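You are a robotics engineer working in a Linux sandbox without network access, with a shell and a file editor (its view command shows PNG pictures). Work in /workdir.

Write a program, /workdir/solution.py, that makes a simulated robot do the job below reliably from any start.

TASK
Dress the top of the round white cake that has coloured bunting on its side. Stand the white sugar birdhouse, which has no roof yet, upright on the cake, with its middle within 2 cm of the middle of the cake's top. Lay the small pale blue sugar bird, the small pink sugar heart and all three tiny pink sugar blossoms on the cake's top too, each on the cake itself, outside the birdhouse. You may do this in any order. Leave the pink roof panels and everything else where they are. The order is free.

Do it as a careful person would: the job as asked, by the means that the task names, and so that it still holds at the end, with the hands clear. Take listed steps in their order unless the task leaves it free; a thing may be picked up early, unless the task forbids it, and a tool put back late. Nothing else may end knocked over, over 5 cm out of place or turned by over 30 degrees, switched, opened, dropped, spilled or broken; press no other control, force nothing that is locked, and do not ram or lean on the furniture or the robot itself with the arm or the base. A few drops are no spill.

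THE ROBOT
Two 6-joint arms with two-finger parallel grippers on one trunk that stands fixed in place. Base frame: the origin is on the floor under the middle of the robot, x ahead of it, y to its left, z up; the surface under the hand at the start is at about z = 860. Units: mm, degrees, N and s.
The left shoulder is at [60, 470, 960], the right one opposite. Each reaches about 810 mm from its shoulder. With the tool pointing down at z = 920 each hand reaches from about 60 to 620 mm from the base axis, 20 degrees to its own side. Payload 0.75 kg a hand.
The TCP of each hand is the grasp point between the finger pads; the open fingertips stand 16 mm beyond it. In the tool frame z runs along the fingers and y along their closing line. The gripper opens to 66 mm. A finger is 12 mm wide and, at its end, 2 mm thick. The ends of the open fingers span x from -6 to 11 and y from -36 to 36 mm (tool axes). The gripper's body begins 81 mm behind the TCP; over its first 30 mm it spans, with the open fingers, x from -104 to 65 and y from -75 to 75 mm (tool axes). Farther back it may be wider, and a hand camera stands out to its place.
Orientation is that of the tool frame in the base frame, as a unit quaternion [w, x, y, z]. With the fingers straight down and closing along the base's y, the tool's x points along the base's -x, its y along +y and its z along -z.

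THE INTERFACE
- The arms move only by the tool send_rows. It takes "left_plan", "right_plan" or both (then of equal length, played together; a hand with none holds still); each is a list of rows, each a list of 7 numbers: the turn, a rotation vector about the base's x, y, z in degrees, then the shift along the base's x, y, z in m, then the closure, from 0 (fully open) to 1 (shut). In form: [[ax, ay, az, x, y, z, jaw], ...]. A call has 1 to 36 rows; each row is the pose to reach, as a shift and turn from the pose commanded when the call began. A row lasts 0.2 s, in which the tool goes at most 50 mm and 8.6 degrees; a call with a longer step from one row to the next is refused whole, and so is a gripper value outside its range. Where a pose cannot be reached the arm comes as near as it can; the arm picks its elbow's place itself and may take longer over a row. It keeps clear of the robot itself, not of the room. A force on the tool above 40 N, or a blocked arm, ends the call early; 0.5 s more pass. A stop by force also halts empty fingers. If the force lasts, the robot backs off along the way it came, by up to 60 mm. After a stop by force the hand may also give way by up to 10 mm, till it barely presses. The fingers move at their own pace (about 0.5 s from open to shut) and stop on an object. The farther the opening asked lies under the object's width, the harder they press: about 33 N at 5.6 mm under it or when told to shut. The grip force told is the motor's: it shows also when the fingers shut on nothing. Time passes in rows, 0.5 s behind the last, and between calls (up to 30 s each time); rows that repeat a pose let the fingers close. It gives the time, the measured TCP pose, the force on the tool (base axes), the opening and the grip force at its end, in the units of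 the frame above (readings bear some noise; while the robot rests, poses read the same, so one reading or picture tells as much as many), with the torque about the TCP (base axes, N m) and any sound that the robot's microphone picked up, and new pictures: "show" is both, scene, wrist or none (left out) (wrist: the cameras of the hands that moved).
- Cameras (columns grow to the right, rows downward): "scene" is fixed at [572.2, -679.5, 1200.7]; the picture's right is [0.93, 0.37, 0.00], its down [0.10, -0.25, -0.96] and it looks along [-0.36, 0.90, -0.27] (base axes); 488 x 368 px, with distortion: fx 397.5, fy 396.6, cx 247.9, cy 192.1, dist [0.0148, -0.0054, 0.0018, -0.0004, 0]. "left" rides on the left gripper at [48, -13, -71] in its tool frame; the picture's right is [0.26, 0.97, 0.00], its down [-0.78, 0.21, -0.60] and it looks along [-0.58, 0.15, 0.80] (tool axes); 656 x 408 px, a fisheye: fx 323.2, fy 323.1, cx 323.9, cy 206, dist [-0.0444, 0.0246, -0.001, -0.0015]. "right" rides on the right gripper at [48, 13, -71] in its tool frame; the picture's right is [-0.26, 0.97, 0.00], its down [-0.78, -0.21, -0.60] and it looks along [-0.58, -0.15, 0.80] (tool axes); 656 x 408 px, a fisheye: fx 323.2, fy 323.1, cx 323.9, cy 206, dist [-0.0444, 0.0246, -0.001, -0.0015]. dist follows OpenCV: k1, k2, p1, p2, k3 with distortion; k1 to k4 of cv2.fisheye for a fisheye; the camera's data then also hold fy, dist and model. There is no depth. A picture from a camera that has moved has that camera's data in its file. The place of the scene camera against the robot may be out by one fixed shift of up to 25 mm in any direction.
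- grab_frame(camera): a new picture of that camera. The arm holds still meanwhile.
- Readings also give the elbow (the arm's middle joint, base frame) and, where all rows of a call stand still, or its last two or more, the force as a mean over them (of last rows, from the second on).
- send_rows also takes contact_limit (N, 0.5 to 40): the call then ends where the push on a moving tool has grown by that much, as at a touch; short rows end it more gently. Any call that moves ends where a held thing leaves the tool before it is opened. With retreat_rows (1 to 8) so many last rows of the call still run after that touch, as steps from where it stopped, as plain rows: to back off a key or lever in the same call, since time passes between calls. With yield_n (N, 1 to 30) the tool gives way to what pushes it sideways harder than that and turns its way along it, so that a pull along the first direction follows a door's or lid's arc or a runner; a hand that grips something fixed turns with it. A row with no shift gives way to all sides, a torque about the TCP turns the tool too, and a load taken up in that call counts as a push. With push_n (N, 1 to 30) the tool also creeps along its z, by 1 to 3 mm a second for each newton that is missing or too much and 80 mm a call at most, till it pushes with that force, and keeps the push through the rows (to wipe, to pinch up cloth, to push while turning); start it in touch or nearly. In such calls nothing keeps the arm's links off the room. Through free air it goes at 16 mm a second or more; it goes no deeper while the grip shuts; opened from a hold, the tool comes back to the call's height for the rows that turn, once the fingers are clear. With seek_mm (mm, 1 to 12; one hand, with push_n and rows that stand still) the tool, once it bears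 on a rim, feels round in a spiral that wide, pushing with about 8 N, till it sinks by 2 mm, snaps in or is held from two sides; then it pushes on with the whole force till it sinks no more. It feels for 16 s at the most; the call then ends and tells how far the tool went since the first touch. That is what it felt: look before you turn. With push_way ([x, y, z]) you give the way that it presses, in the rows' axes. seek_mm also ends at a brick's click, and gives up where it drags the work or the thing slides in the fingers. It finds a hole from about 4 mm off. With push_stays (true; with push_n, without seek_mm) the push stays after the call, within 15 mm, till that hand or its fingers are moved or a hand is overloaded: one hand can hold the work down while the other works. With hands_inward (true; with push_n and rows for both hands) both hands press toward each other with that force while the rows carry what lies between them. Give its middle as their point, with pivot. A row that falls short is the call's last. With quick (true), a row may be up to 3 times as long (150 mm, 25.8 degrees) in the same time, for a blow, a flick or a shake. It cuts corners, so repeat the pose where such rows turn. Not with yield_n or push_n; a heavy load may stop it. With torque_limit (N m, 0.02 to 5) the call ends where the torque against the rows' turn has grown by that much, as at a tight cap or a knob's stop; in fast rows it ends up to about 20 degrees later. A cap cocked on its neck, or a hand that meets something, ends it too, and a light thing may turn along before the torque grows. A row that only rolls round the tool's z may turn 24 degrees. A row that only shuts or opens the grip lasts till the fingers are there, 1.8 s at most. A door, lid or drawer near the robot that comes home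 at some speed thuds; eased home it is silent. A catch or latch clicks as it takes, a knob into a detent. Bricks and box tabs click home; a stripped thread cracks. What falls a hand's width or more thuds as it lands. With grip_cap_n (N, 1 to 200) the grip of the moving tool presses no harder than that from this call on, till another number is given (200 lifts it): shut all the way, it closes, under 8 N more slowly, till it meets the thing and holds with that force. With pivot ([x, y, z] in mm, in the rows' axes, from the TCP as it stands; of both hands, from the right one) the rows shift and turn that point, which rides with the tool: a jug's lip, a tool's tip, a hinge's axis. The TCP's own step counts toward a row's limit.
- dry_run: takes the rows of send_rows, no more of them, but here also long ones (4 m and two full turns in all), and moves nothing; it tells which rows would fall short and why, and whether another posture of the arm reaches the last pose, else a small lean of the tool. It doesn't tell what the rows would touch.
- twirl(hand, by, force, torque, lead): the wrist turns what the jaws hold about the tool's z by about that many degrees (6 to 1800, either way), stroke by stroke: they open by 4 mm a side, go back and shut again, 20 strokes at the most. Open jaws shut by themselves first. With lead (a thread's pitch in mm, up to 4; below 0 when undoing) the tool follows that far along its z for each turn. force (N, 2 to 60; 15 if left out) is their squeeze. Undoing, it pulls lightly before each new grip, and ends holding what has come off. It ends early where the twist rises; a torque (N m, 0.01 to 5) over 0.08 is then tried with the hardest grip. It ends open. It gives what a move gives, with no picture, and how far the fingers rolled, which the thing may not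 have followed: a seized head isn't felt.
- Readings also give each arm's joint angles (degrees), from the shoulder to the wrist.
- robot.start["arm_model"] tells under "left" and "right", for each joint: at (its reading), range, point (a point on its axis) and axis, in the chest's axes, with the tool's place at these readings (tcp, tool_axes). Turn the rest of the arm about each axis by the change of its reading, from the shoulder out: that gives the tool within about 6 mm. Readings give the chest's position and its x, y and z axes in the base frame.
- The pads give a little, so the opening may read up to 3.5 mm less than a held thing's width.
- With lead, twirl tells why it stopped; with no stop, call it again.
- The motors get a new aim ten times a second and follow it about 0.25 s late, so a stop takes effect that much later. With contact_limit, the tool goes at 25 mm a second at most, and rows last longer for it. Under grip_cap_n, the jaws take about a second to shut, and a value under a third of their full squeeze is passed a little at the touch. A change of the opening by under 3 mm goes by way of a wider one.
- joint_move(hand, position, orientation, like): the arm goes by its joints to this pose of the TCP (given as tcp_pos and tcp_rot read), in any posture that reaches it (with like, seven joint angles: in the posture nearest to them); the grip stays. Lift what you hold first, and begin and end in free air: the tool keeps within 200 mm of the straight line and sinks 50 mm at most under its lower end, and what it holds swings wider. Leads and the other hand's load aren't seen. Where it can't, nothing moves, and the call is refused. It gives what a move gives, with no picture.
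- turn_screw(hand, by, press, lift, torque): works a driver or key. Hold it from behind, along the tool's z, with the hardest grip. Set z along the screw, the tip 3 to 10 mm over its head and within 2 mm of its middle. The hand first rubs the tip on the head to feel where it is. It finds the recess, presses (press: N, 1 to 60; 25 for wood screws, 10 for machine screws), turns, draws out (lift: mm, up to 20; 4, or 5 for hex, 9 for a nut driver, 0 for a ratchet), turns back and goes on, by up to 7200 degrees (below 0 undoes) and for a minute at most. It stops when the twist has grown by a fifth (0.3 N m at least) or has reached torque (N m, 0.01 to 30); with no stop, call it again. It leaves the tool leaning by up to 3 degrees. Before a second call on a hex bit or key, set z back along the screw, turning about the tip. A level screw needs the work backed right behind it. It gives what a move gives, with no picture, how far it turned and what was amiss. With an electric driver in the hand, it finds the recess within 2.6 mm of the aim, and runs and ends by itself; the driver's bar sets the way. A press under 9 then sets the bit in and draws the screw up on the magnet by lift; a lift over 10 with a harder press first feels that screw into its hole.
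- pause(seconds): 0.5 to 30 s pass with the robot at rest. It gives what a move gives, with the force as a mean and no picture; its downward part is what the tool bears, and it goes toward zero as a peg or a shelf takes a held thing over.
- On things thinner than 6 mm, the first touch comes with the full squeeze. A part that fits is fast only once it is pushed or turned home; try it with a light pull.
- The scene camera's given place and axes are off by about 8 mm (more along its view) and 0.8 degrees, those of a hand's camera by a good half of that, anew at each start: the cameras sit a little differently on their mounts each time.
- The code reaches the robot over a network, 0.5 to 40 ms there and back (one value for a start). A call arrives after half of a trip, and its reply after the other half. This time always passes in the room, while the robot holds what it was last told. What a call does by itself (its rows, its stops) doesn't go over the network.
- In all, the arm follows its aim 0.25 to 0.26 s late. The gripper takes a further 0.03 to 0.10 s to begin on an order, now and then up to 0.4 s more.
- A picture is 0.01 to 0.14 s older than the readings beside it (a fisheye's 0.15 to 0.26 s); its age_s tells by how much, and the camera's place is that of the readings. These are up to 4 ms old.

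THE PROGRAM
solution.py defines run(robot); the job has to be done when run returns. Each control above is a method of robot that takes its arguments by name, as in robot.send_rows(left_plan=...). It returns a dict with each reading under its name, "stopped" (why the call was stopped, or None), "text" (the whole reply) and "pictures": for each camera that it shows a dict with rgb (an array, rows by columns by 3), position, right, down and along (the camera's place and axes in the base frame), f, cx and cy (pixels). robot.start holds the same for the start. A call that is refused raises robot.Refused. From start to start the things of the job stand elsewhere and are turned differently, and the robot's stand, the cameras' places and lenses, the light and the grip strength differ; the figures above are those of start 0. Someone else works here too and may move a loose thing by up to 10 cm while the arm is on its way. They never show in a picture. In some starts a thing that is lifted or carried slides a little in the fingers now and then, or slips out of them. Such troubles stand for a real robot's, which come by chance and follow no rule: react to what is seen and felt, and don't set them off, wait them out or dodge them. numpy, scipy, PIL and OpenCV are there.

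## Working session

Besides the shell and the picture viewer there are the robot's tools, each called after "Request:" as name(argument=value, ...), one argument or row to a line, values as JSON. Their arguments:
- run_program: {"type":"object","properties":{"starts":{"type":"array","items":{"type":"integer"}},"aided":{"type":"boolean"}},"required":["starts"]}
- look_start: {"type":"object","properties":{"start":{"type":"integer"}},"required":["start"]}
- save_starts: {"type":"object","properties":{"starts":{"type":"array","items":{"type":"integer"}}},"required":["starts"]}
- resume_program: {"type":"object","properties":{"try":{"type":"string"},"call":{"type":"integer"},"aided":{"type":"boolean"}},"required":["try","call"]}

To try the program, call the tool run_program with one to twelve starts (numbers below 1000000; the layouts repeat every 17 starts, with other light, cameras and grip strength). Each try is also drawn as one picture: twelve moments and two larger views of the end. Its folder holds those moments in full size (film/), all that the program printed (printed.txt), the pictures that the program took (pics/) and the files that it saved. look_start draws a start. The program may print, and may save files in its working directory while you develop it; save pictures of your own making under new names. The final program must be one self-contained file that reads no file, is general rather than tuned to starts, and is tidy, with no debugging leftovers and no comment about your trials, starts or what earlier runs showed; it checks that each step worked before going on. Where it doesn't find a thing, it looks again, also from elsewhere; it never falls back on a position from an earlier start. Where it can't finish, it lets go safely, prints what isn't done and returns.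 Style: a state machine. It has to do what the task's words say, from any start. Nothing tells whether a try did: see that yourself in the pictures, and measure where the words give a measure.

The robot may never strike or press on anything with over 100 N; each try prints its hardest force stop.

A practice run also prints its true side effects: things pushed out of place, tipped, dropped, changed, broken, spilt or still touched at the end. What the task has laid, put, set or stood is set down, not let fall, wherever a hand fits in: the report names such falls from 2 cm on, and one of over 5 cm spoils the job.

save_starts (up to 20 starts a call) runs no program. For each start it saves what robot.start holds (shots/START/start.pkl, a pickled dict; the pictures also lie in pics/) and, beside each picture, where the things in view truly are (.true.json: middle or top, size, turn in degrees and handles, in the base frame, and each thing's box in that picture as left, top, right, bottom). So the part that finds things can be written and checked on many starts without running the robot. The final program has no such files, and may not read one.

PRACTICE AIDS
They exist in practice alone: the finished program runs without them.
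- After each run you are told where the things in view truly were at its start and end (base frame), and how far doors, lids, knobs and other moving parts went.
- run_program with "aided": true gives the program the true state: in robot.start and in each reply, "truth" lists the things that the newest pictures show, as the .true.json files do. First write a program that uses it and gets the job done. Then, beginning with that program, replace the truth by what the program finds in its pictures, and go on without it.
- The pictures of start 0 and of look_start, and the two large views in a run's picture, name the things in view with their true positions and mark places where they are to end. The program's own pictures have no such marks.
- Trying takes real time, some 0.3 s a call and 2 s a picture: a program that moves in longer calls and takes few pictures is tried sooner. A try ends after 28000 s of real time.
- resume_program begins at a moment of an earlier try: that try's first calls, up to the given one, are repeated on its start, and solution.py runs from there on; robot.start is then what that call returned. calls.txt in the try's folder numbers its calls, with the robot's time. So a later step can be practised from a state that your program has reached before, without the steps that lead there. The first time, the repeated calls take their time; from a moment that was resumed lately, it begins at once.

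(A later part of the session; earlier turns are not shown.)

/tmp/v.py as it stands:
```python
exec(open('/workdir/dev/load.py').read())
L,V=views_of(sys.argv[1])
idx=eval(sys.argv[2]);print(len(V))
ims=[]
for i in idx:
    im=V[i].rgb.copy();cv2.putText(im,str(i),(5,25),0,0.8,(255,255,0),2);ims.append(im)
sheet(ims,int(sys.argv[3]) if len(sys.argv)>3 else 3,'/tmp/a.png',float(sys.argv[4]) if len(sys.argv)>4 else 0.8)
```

```bash
cd /workdir; grep -h -A9 -E '^take bird ' runs/02[0134]*/log.txt | grep -E '^take bird|width' | paste - - | awk '{print $(NF-5)" "$0}' | grep -o -E '[0-9]+\.\].*width [0-9.]+ [0-9.]+' | tr -s '\t ' ' ' | sort -n | tr '\n' ';'; grep -A12 -E '^take bird ' runs/024_start14/log.txt | grep -v lower | head -40 | cut -c1-120; grep nudged runs/024_start7/log.txt; grep -E '\[pic' runs/024_start14/log.txt | sed -n '11,19p'; python /tmp/v.py 024_start14 "[11,12,14,15,17,18]" 3 0.8
```

```text
0.] width 16.9 18.6;0.] width 16.9 18.9;0.] width 17.0 18.6;0.] width 17.0 18.6;0.] width 17.0 19.0;0.] width 17.1 19.0;0.] width 17.2 18.7;0.] width 17.2 18.7;0.] width 17.2 18.8;0.] width 17.2 19.4;0.] width 17.3 18.8;0.] width 17.4 18.6;0.] width 17.4 18.8;0.] width 17.7 18.8;0.] width 18.1 19.0;8.] width 16.5 19.0;8.] width 16.8 18.6;8.] width 16.8 21.0;8.] width 16.9 18.4;8.] width 17.0 19.5;8.] width 17.1 19.2;8.] width 17.2 18.5;15.] width 16.5 18.7;15.] width 16.5 19.5;15.] width 16.9 22.3;15.] width 17.0 19.4;15.] width 17.2 22.0;21.] width 16.5 19.5;21.] width 16.7 19.2;21.] width 16.8 18.5;26.] width 16.6 19.8;31.] width 16.4 21.9;take bird [ 507.   83.  882. -100.   15.]
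   touch 3 0.2 [-1.09 -0.71 -1.97] 13.0 104.8
   touch 2 0.2 [-0.99 -0.81 -1.97] 4.0 105.7
   close 16.7 6.5 [-0.36 -0.8  -1.86] 4.0 110.0
   close 16.7 6.1 [-0.46 -0.9  -1.86] 6.4 110.9
   width 16.7 18.8 [-0.46 -0.9   0.28]
take: stopped in row 4 (left hand): the held thing left the tool; the commanded pose is now the measured one
recover bird [ 506.   83.  869. -101.   15.]
   [pic 12 call 34 t 120.1]
   house fit [ 132.32 -193.89    0.  ] 0 116 0.83
--
take bird [ 505.   84.  882. -101.   15.]
   touch 3 0.0 [-0.59 -0.92 -0.1 ] 11.6 136.1
   touch 2 0.0 [-0.5  -1.05 -0.1 ] 4.1 137.0
   close 16.4 4.2 [-0.09 -0.93 -0.01] 3.5 142.8
   close 16.4 4.5 [-0.09 -0.93 -0.01] 7.1 143.7
   width 16.4 18.7 [-0.09 -0.93  0.13]
take: stopped in row 4 (left hand): the held thing left the tool; the commanded pose is now the measured one
recover bird [ 504.   84.  868. -102.   15.]
   [pic 15 call 50 t 152.8]
   house fit [ 132.17 -194.77    0.  ] -2 116 0.85
--
take bird [489.  67. 882. -99.  15.]
   touch 3 0.3 [ 0.58 -0.81 -0.75] 8.1 437.4
   touch 2 0.3 [ 0.66 -0.83 -0.75] 8.8 438.3
   close 17.0 4.8 [ 0.92 -0.98 -0.82] 4.5 442.8
   close 17.0 4.4 [ 0.8  -0.84 -0.84] 8.2 443.7
   width 17.0 18.4 [ 0.8  -0.84  0.21]
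take: stopped in row 4 (left hand): the held thing left the tool; the commanded pose is now the measured one
recover bird [ 490.   66.  871. -101.   15.]
   [pic 38 call 188 t 452.2]
   house fit [ 132.73 -195.33    0.  ] -1 116 0.88
--
take bird [ 488.   67.  882. -102.   15.]
   touch 2 2.6 [-0.11 -0.33 -2.2 ] 5.3 467.6
   touch 4 0.1 [ 0.58 -0.47 -2.2 ] 10.8 469.0
   touch 2 0.1 [ 0.58 -0.47 -2.2 ] 8.7 469.9
   close 16.4 7.8 [-0.61 -0.44 -2.03] 3.2 474.8
   close 16.4 8.4 [-0.61 -0.33 -2.03] 7.2 475.7
   width 16.4 18.7 [-0.61 -0.33  0.27]
   nudged [-2.08  0.11  0.38] [-18.4, 11.7, 1.3]
   nudged [0.04 1.39 0.34] [-23.4, 18.6, 3.3]
   nudged [0.13 0.7  0.02] [-25.5, 17.3, 2.8]
   nudged [-0.67 -2.16 -0.37] [-24.6, 16.2, 1.2]
   nudged [-2.03  1.27 -0.78] [-20.5, 16.3, 3.6]
   nudged [-0.14  3.59 -0.81] [0.7, 12.9, 2.9]
   nudged [-1.2   4.28  0.15] [2.5, 12.2, 0.7]
   nudged [-1.06  0.23  0.06] [-11.0, -11.8, 3.2]
   nudged [-0.7   0.71  0.59] [-10.5, -10.3, 3.8]
   nudged [-1.7   1.89  0.34] [-9.8, -8.7, 1.2]
   nudged [-3.01  1.86  0.57] [-12.7, -10.1, 6.4]
   nudged [-0.29  0.48 -0.72] [-16.0, 12.8, 4.8]
   nudged [-1.35  0.23 -2.01] [-14.8, 11.4, 1.8]
   nudged [-0.71  0.45  0.38] [-19.0, 14.4, 2.5]
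   nudged [ 0.76  1.39 -0.44] [-23.5, 22.1, 2.8]
   [pic 10 call 19 t 93.4]
   [pic 11 call 22 t 100.5]
   [pic 12 call 34 t 120.1]
   [pic 13 call 35 t 123.2]
   [pic 14 call 38 t 131.9]
   [pic 15 call 50 t 152.8]
   [pic 16 call 51 t 158.1]
   [pic 17 call 54 t 168.4]
   [pic 18 call 69 t 193.0]
248
```

View /tmp/a.png

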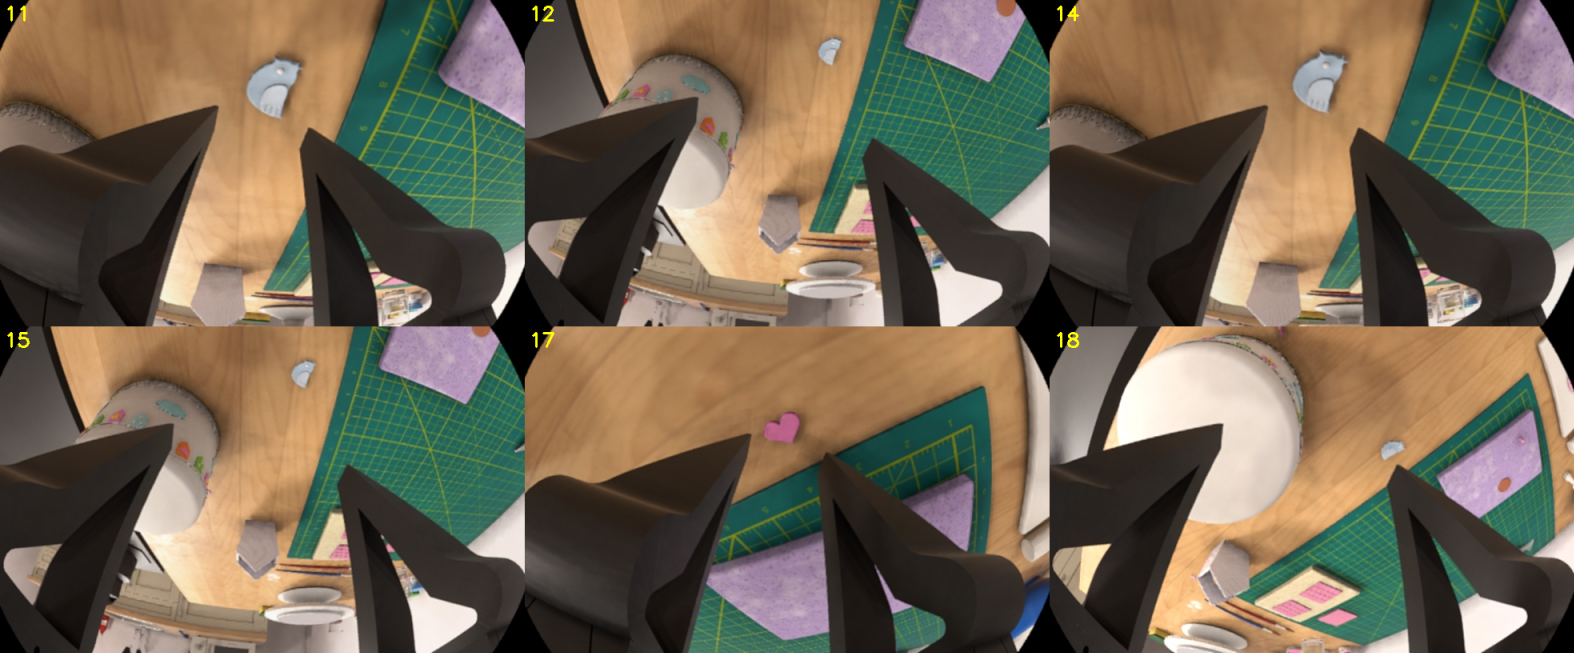

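```bash
cd /workdir; ls; cat build.sh; wc -l src/*; cat src/a_geometry.py src/b_camera.py
```

```text
build.sh
dev
pics
runs
shots
solution.py
src
start0
#!/bin/bash
cd /workdir
python - "$@" <<'PY'
import glob,sys
parts=[open(f).read().strip('\n') for f in sorted(glob.glob('src/*.py'))]
s='\n\n\n'.join(parts)+'\n'
for a in sys.argv[1:]:
    if a.endswith('.py'): s+=open(a).read()
if 'dev' in sys.argv: s+='\nDBG = print\nDBG2 = lambda *a: None\n'+open('dev/rec.py').read()
else: s=''.join(l for l in s.splitlines(True) if not l.lstrip().startswith('DBG'))
open('solution.py','w').write(s)
compile(s,'solution.py','exec')
print(len(s.splitlines()),'lines')
PY
  128 src/a_geometry.py
  311 src/b_camera.py
  424 src/c_things.py
  304 src/d_planner.py
  150 src/e_arm.py
  417 src/f_job.py
 1734 total
"""Dress the cake: lay five sugar decorations on it and stand the birdhouse in their middle.

The arms' readings are off by some degrees, so the program first calibrates itself: each hand
camera against its own fingers, and the joints against the grain of the table. Every thing is
found in the hand cameras' pictures, looked at again before it is taken, set down by touch and
looked for on the cake afterwards. Lengths are in mm, angles in degrees, all in the base frame.
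"""
import functools
import itertools
from collections import Counter
from dataclasses import dataclass

import cv2
import numpy as np
from scipy.ndimage import map_coordinates
from scipy.optimize import least_squares
from scipy.spatial.transform import Rotation

SIDE = {"left": 1, "right": -1}
UP = np.array([0.0, 0.0, 1.0])
TABLE = 860.0
MAT_THICKNESS = 3.0


# ------------------------------------------------------------------ geometry and kinematics

UPPER_ARM = np.array([60.0, 0.0, 300.0])
FOREARM = 300.0
HAND = 199.8
TIP_Z, TIP_NEAR, TIP_FAR = 16.0, 8.6, -1.2      # the fingertips' edge, in tool axes
FULL_OPENING = 66.0


def turn(vector):
    return Rotation.from_rotvec(vector, degrees=True).as_matrix()


def turn_vector(matrix):
    return Rotation.from_matrix(matrix).as_rotvec(degrees=True)


def about_y(angle):
    c, s = np.cos(np.radians(angle)), np.sin(np.radians(angle))
    return np.array([[c, 0, s], [0, 1, 0], [-s, 0, c]])


def about_z(angle):
    c, s = np.cos(np.radians(angle)), np.sin(np.radians(angle))
    return np.array([[c, -s, 0], [s, c, 0], [0, 0, 1]])


def heading(angle):
    return about_z(angle)[:2, 0]


def bearing(vector):
    return np.degrees(np.arctan2(vector[1], vector[0]))


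def wrap(angle, period=360.0):
    return (angle + period / 2) % period - period / 2


def norm(vectors):
    return np.linalg.norm(vectors, axis=-1)


def tool_axes(yaw, lean):
    """Fingers down, then leant to point towards the bearing yaw; they close across it."""
    return about_z(yaw) @ about_y(180 - lean)


def shoulder(hand):
    return np.array([60.0, 470.0 * SIDE[hand], 960.0])


def forward(hand, q):
    """The TCP and the tool's axes at six joint angles."""
    axes = about_z(q[0]) @ about_y(q[1])
    point = shoulder(hand) + axes @ UPPER_ARM
    axes = axes @ about_y(q[2])
    point = point + axes[:, 2] * FOREARM
    axes = axes @ about_z(q[3]) @ about_y(q[4]) @ about_z(q[5])
    return point + axes[:, 2] * HAND, axes


def inverse(hand, tcp, axes):
    """The joint angles for a pose; the arm comes out stretched where that is too far."""
    wrist = tcp - axes[:, 2] * HAND - shoulder(hand)
    upper, span = norm(UPPER_ARM), norm(wrist)
    crook = np.degrees(np.arctan2(UPPER_ARM[0], UPPER_ARM[2]))
    bend, rise = np.degrees(np.arccos(np.clip(
        [(span ** 2 - upper ** 2 - FOREARM ** 2) / (2 * upper * FOREARM),
         (span ** 2 + upper ** 2 - FOREARM ** 2) / (2 * upper * span)], -1, 1)))
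    swing = bearing(wrist)
    lift = np.degrees(np.arctan2(norm(wrist[:2]), wrist[2])) - rise - crook
    m = (about_z(swing) @ about_y(lift + bend + crook)).T @ axes
    wrist_angles = np.degrees([np.arctan2(m[1, 2], m[0, 2]), np.arccos(np.clip(m[2, 2], -1, 1)),
                               np.arctan2(m[2, 1], -m[2, 0])])
    return np.array([swing, lift, bend + crook, *wrist_angles])


def comfortable(q):
    """Whether joint angles keep well away from the stretched arm and from every limit."""
    return 40 < q[2] < 160 and abs(q[3]) < 70 and 20 < q[4] < 118 and abs(q[5]) < 155


def read_joints(hand, reply):
    w, x, y, z = reply[hand + "_tcp_rot"]
    return inverse(hand, np.array(reply[hand + "_tcp_pos"]),
                   Rotation.from_quat([x, y, z, w]).as_matrix())


def pinch_point(lean):
    """The middle of what the pads catch of a flat thing, level with their low corner (tool axes)."""
    return np.array([10.5, 0.0, TIP_Z]) + 5.5 * np.exp(-abs(lean) / 20) * tool_axes(0, lean)[0]


def stance_pose(stance):
    """The TCP and the tool's axes at a stance: the pinch point's x, y, z, the yaw and the lean."""
    axes = tool_axes(stance[3], stance[4])
    return stance[:3] - axes @ pinch_point(stance[4]), axes


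def stance_joints(hand, stance):
    return inverse(hand, *stance_pose(np.asarray(stance, float)))


# ------------------------------------------------------------------ pictures and calibration

GRID_ORIGIN = np.array([150.0, -640.0])         # the part of the table that is mapped
GRID_SIZE = np.array([700.0, 1280.0])


def table_grid(step, z=TABLE, origin=GRID_ORIGIN, size=GRID_SIZE):
    x, y = np.meshgrid(*(np.arange(o, o + s, step) for o, s in zip(origin, size)), indexing="ij")
    return np.stack([x, y, np.full_like(x, z)], -1).astype(np.float32)


def blur(image, sigma):
    return cv2.GaussianBlur(image, (0, 0), sigma)


def disc(radius):
    return cv2.getStructuringElement(cv2.MORPH_ELLIPSE, (2 * radius + 1, 2 * radius + 1))


def finger_sections(opening, side):
    """Corners of a finger's cross-sections from its tip to the rail, in tool axes."""
    middle = (TIP_NEAR + TIP_FAR) / 2
    # height over the tip; then y and half the width, of the inner and of the outer face
    shape = ((0, 0, 5, 2.2, 5), (44, 4.3, 21, 21.3, 14), (54, 5.3, 25, 29, 22),
             (66, 6.5, 25, 31, 22), (72, 7, 18, 33, 18), (97, 7, 20, 33, 20))
    return np.array([[[middle + x * half, side * (opening / 2 + y), TIP_Z - row[0]]
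                      for y, half in (row[1:3], row[3:]) for x in (-1, 1)] for row in shape])


def finger_edges(opening):
    """Points on the fingers' outline as the hand camera sees it, and the outline's direction."""
    points, directions = [], []
    for side in (-1, 1):
        def at(x, y, height):
            return np.array([x, side * (opening / 2 + y), TIP_Z - height])
        for a, b, shares in ((at(TIP_NEAR, 2.16, 0), at(14.2, 14.3, 28), np.linspace(0.12, 1, 14)),
                             (at(TIP_FAR, 0, 0), at(TIP_NEAR, 0, 0), np.linspace(0.2, 0.8, 6)),
                             (at(-14.2, 3.5, 36), at(TIP_FAR, 0, 0), np.linspace(0, 0.9, 14))):
            points.append(a + np.outer(shares, b - a))
            directions.append(np.tile(side * (b - a) / norm(b - a), (len(shares), 1)))
    return np.vstack(points), np.vstack(directions)


def stretch(angle, lens):
    """The fisheye's distortion at an angle from its axis."""
    t = angle * angle
    return 1 + t * (lens[0] + t * (lens[1] + t * (lens[2] + t * lens[3])))


@functools.cache
def pixel_rays(shape, focal, centre, lens):
    """The direction of every pixel, in the camera's axes."""
    flat = (np.moveaxis(np.indices(shape)[::-1], 0, -1) - centre) / focal
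    radius = angle = norm(flat)[..., None] + 1e-9
    for _ in range(6):
        angle = radius / stretch(angle, lens)
    return np.concatenate([np.sin(angle) * flat / radius, np.cos(angle)], -1).astype(np.float32)


class View:
    """A hand camera's picture. The calibration keeps its pose (place, axes) up to date."""

    def __init__(self, hand, reply):
        picture = reply["pictures"][hand]
        self.hand, self.rgb, self.clock = hand, picture["rgb"], reply["clock"]
        self.focal = np.array([picture["f"], picture["fy"]], np.float32)
        self.centre = np.array([picture["cx"], picture["cy"]], np.float32)
        self.lens = tuple(map(float, picture["dist"]))
        self.rays = pixel_rays(self.rgb.shape[:2], tuple(self.focal), tuple(self.centre), self.lens)
        self.opening = reply[hand + "_width"]
        self.joints = read_joints(hand, reply)
        self.place = np.array(picture["position"], float)
        self.axes = Rotation.from_matrix(
            np.array([picture[name] for name in ("right", "down", "along")]).T).as_matrix()
        tcp, axes = forward(hand, self.joints)
        self.given_mount = axes.T @ (self.place - tcp), axes.T @ self.axes
        self.slack = np.zeros(6)        # the turn and shift that the arm's model leaves over
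        self.free = None                # the pixels that the fingers don't hide
        smooth = blur(self.rgb.astype(np.float32), 0.7)
        brightest = smooth.max(-1)
        self.pale = smooth.min(-1) / (brightest + 8) * np.clip(brightest / 50 - 0.6, 0, 1)

    def pixels_of_local(self, points):
        radius = np.hypot(points[..., 0], points[..., 1]) + 1e-9
        angle = np.minimum(np.arctan2(radius, points[..., 2]), 1.6)
        scale = angle * stretch(angle, self.lens) / radius
        return points[..., :2] * scale[..., None] * self.focal + self.centre

    def local(self, points):
        return (points - self.place.astype(points.dtype)) @ self.axes.astype(points.dtype)

    def pixels(self, points):
        return self.pixels_of_local(self.local(np.asarray(points)))

    def sample(self, image, points):
        """An image's values at a two-dimensional array of points; 0 outside the picture."""
        where = self.pixels(points).astype(np.float32)
        return cv2.remap(image, where[..., 0], where[..., 1], cv2.INTER_LINEAR)

    def footprint(self, points):
        """About how many mm of a level surface one pixel covers at points."""
        away = points - self.place.astype(points.dtype)
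        return (away * away).sum(-1) / np.abs(away[..., 2]) / self.focal[0]

    def mask_fingers(self, mount):
        lit = cv2.dilate(self.rgb.max(-1), disc(2)) > 12
        hidden = (~lit).astype(np.uint8)
        for side in (-1, 1):
            sections = (finger_sections(self.opening, side) - mount[0]) @ mount[1]
            for pair in zip(sections, sections[1:]):
                hull = cv2.convexHull(self.pixels_of_local(np.vstack(pair)).astype(np.int32))
                cv2.fillConvexPoly(hidden, hull, 1)
        self.free = 1 - cv2.dilate(hidden, disc(3)).astype(np.float32)

    def surfaces(self):
        """Masks of the bare wood and of the green cutting mat."""
        r, g, b = cv2.split(blur(self.rgb.astype(np.float32), 1))
        wood = ((r > 70) & (r > g) & (g > 1.08 * b) & (r > 1.2 * b)).astype(np.uint8)
        mat = ((g > 1.15 * r) & (g > 45)).astype(np.uint8)
        return (cv2.morphologyEx(wood, cv2.MORPH_OPEN, disc(3)),
                cv2.morphologyEx(mat, cv2.MORPH_CLOSE, disc(2)))


def fit_mount(views):
    """The camera's place and axes on the tool, from the fingers' outline in its pictures."""
    place = np.mean([view.given_mount[0] for view in views], 0)
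    axes = Rotation.from_matrix([view.given_mount[1] for view in views]).mean().as_matrix()
    view = views[0]
    bright = np.median([v.rgb.max(-1) for v in views], 0)
    points, directions = finger_edges(np.mean([v.opening for v in views]))

    def project(change, tool_points):
        return view.pixels_of_local((tool_points - place - change[3:]) @ turn(change[:3]) @ axes)

    change = np.zeros(6)
    for reach in (45, 25, 12, 6, 3, 3):
        pixels = project(change, points)
        along = project(change, points + 0.1 * directions) - pixels
        outward = along[:, ::-1] * [1, -1] / norm(along)[:, None]
        steps = np.arange(-reach - 3, reach + 3.1, 0.25)
        probes = pixels[:, None] + steps[:, None] * outward[:, None]
        values = map_coordinates(bright, [probes[..., 1], probes[..., 0]], order=1, mode="nearest")
        windows = np.lib.stride_tricks.sliding_window_view(values, 25, axis=1)
        dark, light = windows[..., 0], windows[..., -1]
        contrast = (light - dark) / (light + dark + 20) * (dark < 110)
        best = contrast.argmax(1)
        edge = windows[np.arange(len(best)), best]
        lit_share = np.clip((edge - edge[:, :1]) / (edge[:, -1:] - edge[:, :1] + 1e-6), 0, 1)
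        found = pixels + (steps[best] + 6.125 - 0.25 * lit_share.sum(1))[:, None] * outward
        weight = (contrast.max(1) > 0.2) / max(0.5, reach / 10)
        change = least_squares(
            lambda c: np.r_[((project(c, points) - found) * outward).sum(1) * weight,
                            c[:3] / 0.4, c[3:] / 8], change, loss="soft_l1").x
    return place + change[3:], turn(change[:3]) @ axes


class Grain:
    """The fine pattern of wood and mat that a view shows, laid flat on the table's plane."""

    def __init__(self, view, step):
        self.view, self.step, self.place, self.axes = view, step, view.place, view.axes
        grid = table_grid(step)
        wood, mat = view.surfaces()
        usable = cv2.erode((wood | mat) * view.free, disc(2))
        shade = np.log(view.rgb.sum(-1, dtype=np.float32) + 20)
        both = view.sample(cv2.merge([shade, usable, mat.astype(np.float32)]), grid)
        self.seen = ((both[..., 1] > 0.99) & (view.footprint(grid) < 2.6)).astype(np.float32)
        self.on_mat = both[..., 2] > 0.5
        fine, wide = (blur(both[..., 0] * self.seen, mm / step) / (blur(self.seen, mm / step) + 1e-6)
                      for mm in (1.0, 5.0))
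        self.pattern = (fine - wide) * self.seen

    def rays(self, cells):
        points = np.c_[GRID_ORIGIN + cells * self.step, np.full(len(cells), TABLE)]
        return (points - self.place) @ self.axes

    def match(self, other, reach):
        """Patches that both show, as a Tie, or None."""
        half, reach = int(24 / self.step), int(reach / self.step)
        shared = cv2.blur(self.seen * other.seen, (2 * half + 1, 2 * half + 1))
        edge, found = half + reach, []
        for i, j in itertools.product(*(range(edge, n - edge, half + 2) for n in shared.shape)):
            if shared[i, j] < 0.85:
                continue
            score = cv2.matchTemplate(
                other.pattern[i - edge:i + edge + 1, j - edge:j + edge + 1],
                self.pattern[i - half:i + half + 1, j - half:j + half + 1], cv2.TM_CCOEFF_NORMED)
            _, best, _, (col, row) = cv2.minMaxLoc(score)
            if best < 0.6 or min(row, col) < 1 or max(row, col) >= 2 * reach:
                continue
            s = score[row - 1:row + 2, col - 1:col + 2].astype(float)
            cross = (s[2, 0] + s[0, 2] - s[2, 2] - s[0, 0]) / 4
            curve = np.array([[2 * best - s[0, 1] - s[2, 1], cross],
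                              [cross, 2 * best - s[1, 0] - s[1, 2]]])
            sharpness, ways = np.linalg.eigh(curve)
            if sharpness[0] < 1e-4:
                continue
            rest = np.linalg.solve(curve, [(s[2, 1] - s[0, 1]) / 2, (s[1, 2] - s[1, 0]) / 2])
            if abs(rest).max() < 1.5:
                weight = ways * np.sqrt(np.minimum(sharpness / (1.02 - best), 1)) @ ways.T
                found.append(((i, j), rest + (i + row - reach, j + col - reach), weight,
                              TABLE + MAT_THICKNESS * self.on_mat[i, j]))
        if len(found) < 4:
            return None
        here, there, weights, heights = map(np.array, zip(*found))
        return Tie((self.view, other.view), (self.rays(here), other.rays(there)), weights, heights)


@dataclass
class Tie:
    """Rays of two views that meet the table in the same points."""
    views: tuple
    rays: tuple
    weights: np.ndarray
    heights: np.ndarray


class Calibration:
    """Each arm's joint offsets and camera mount, adjusted so that all pictures agree."""

    OFFSET_SPREAD = np.array([1.5, 1.0, 1.0, 3.0, 3.0, 3.0])
    TCP_SPREAD = 4.0
    SLACK_SPREAD = np.array([0.1, 0.1, 0.1, 0.5, 0.5, 0.7])

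    def __init__(self, views):
        self.views, self.ties = list(views), []
        self.offsets = {hand: np.zeros(6) for hand in SIDE}
        self.mounts = {hand: fit_mount([v for v in views if v.hand == hand]) for hand in SIDE}
        for view in views:
            view.mask_fingers(self.mounts[view.hand])
            self.locate(view)
        for step, reach, tolerance in ((2.0, 36, 3.0), (2.0, 36, 1.5), (1.25, 6, 0.5)):
            grains = [Grain(view, step) for view in views]
            self.ties = list(filter(None, (one.match(other, reach)
                                           for one, other in itertools.combinations(grains, 2))))
            self.adjust(tolerance)

    def view(self, hand, reply):
        view = View(hand, reply)
        view.mask_fingers(self.mounts[hand])
        self.locate(view)
        return view

    def agreement(self, hand):
        """How many patches of a hand's pictures meet their counterparts within a millimetre."""
        total = 0
        for tie in self.ties:
            if all(view.hand == hand for view in tie.views):
                (a, _), (b, _) = (self.landing(view, rays, tie.heights)
                                  for view, rays in zip(tie.views, tie.rays))
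                total += (norm(a - b) < 1).sum()
        return total

    def camera(self, hand, joints):
        tcp, axes = forward(hand, joints)
        return tcp + axes @ self.mounts[hand][0], axes @ self.mounts[hand][1]

    def locate(self, view):
        place, axes = self.camera(view.hand, view.joints + self.offsets[view.hand])
        view.place, view.axes = place + view.slack[3:], turn(view.slack[:3]) @ axes

    def joint_effects(self, view):
        """The camera's turn and shift for a degree of each joint."""
        joints = view.joints + self.offsets[view.hand]
        place, axes = self.camera(view.hand, joints)
        moved = [self.camera(view.hand, joints + 0.01 * unit) for unit in np.eye(6)]
        return np.array([np.r_[turn_vector(a @ axes.T), p - place] for p, a in moved]).T / 0.01

    @staticmethod
    def landing(view, rays, heights):
        """Where rays meet the table, and how that changes with the camera's turn and shift."""
        rays = rays @ view.axes.T
        rays = rays * ((heights - view.place[2]) / rays[:, 2])[:, None]
        slide = np.zeros((len(rays), 2, 3))
        slide[:, :, :2] = np.eye(2)
        slide[:, :, 2] = -rays[:, :2] / rays[:, 2:]
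        swing = np.radians(np.cross(rays[:, None], slide))
        return (view.place + rays)[:, :2], np.concatenate([swing, slide], -1)

    def adjust(self, tolerance):
        """Robust Gauss-Newton on the joint offsets and on each view's slack."""
        arm_at = {hand: 6 * i + np.arange(6) for i, hand in enumerate(SIDE)}
        view_at = {view: 12 + 6 * i + np.arange(6) for i, view in enumerate(self.views)}
        prior = np.diag(np.r_[np.tile(self.OFFSET_SPREAD, 2),
                              np.tile(self.SLACK_SPREAD, len(self.views))] ** -2.0)
        for hand in SIDE:
            joints = np.mean([view.joints for view in self.views if view.hand == hand], 0)
            shifts = np.array([forward(hand, joints + unit)[0] - forward(hand, joints)[0]
                               for unit in np.eye(6)]) / self.TCP_SPREAD
            prior[np.ix_(arm_at[hand], arm_at[hand])] += shifts @ shifts.T
        for _ in range(12):
            state = np.concatenate([self.offsets[h] for h in SIDE] + [v.slack for v in self.views])
            effects = {view: np.c_[self.joint_effects(view), np.eye(6)] for view in self.views}
            normal, slope = prior.copy(), prior @ state
            for tie in self.ties:
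                (a, da), (b, db) = (self.landing(view, rays, tie.heights)
                                    for view, rays in zip(tie.views, tie.rays))
                miss = (tie.weights @ (a - b)[..., None])[..., 0]
                trust = 1.5 / tolerance / np.sqrt(1 + (2 * norm(miss) / tolerance) ** 2)
                rows = np.concatenate([da @ effects[tie.views[0]], -db @ effects[tie.views[1]]], -1)
                rows = (tie.weights @ rows * trust[:, None, None]).reshape(-1, 24)
                at = np.concatenate([np.r_[arm_at[v.hand], view_at[v]] for v in tie.views])
                np.add.at(normal, np.ix_(at, at), rows.T @ rows)
                np.add.at(slope, at, rows.T @ (miss * trust[:, None]).ravel())
            state = state - np.linalg.solve(normal, slope)
            self.offsets = {hand: state[arm_at[hand]] for hand in SIDE}
            for view in self.views:
                view.slack = state[view_at[view]]
                self.locate(view)
```

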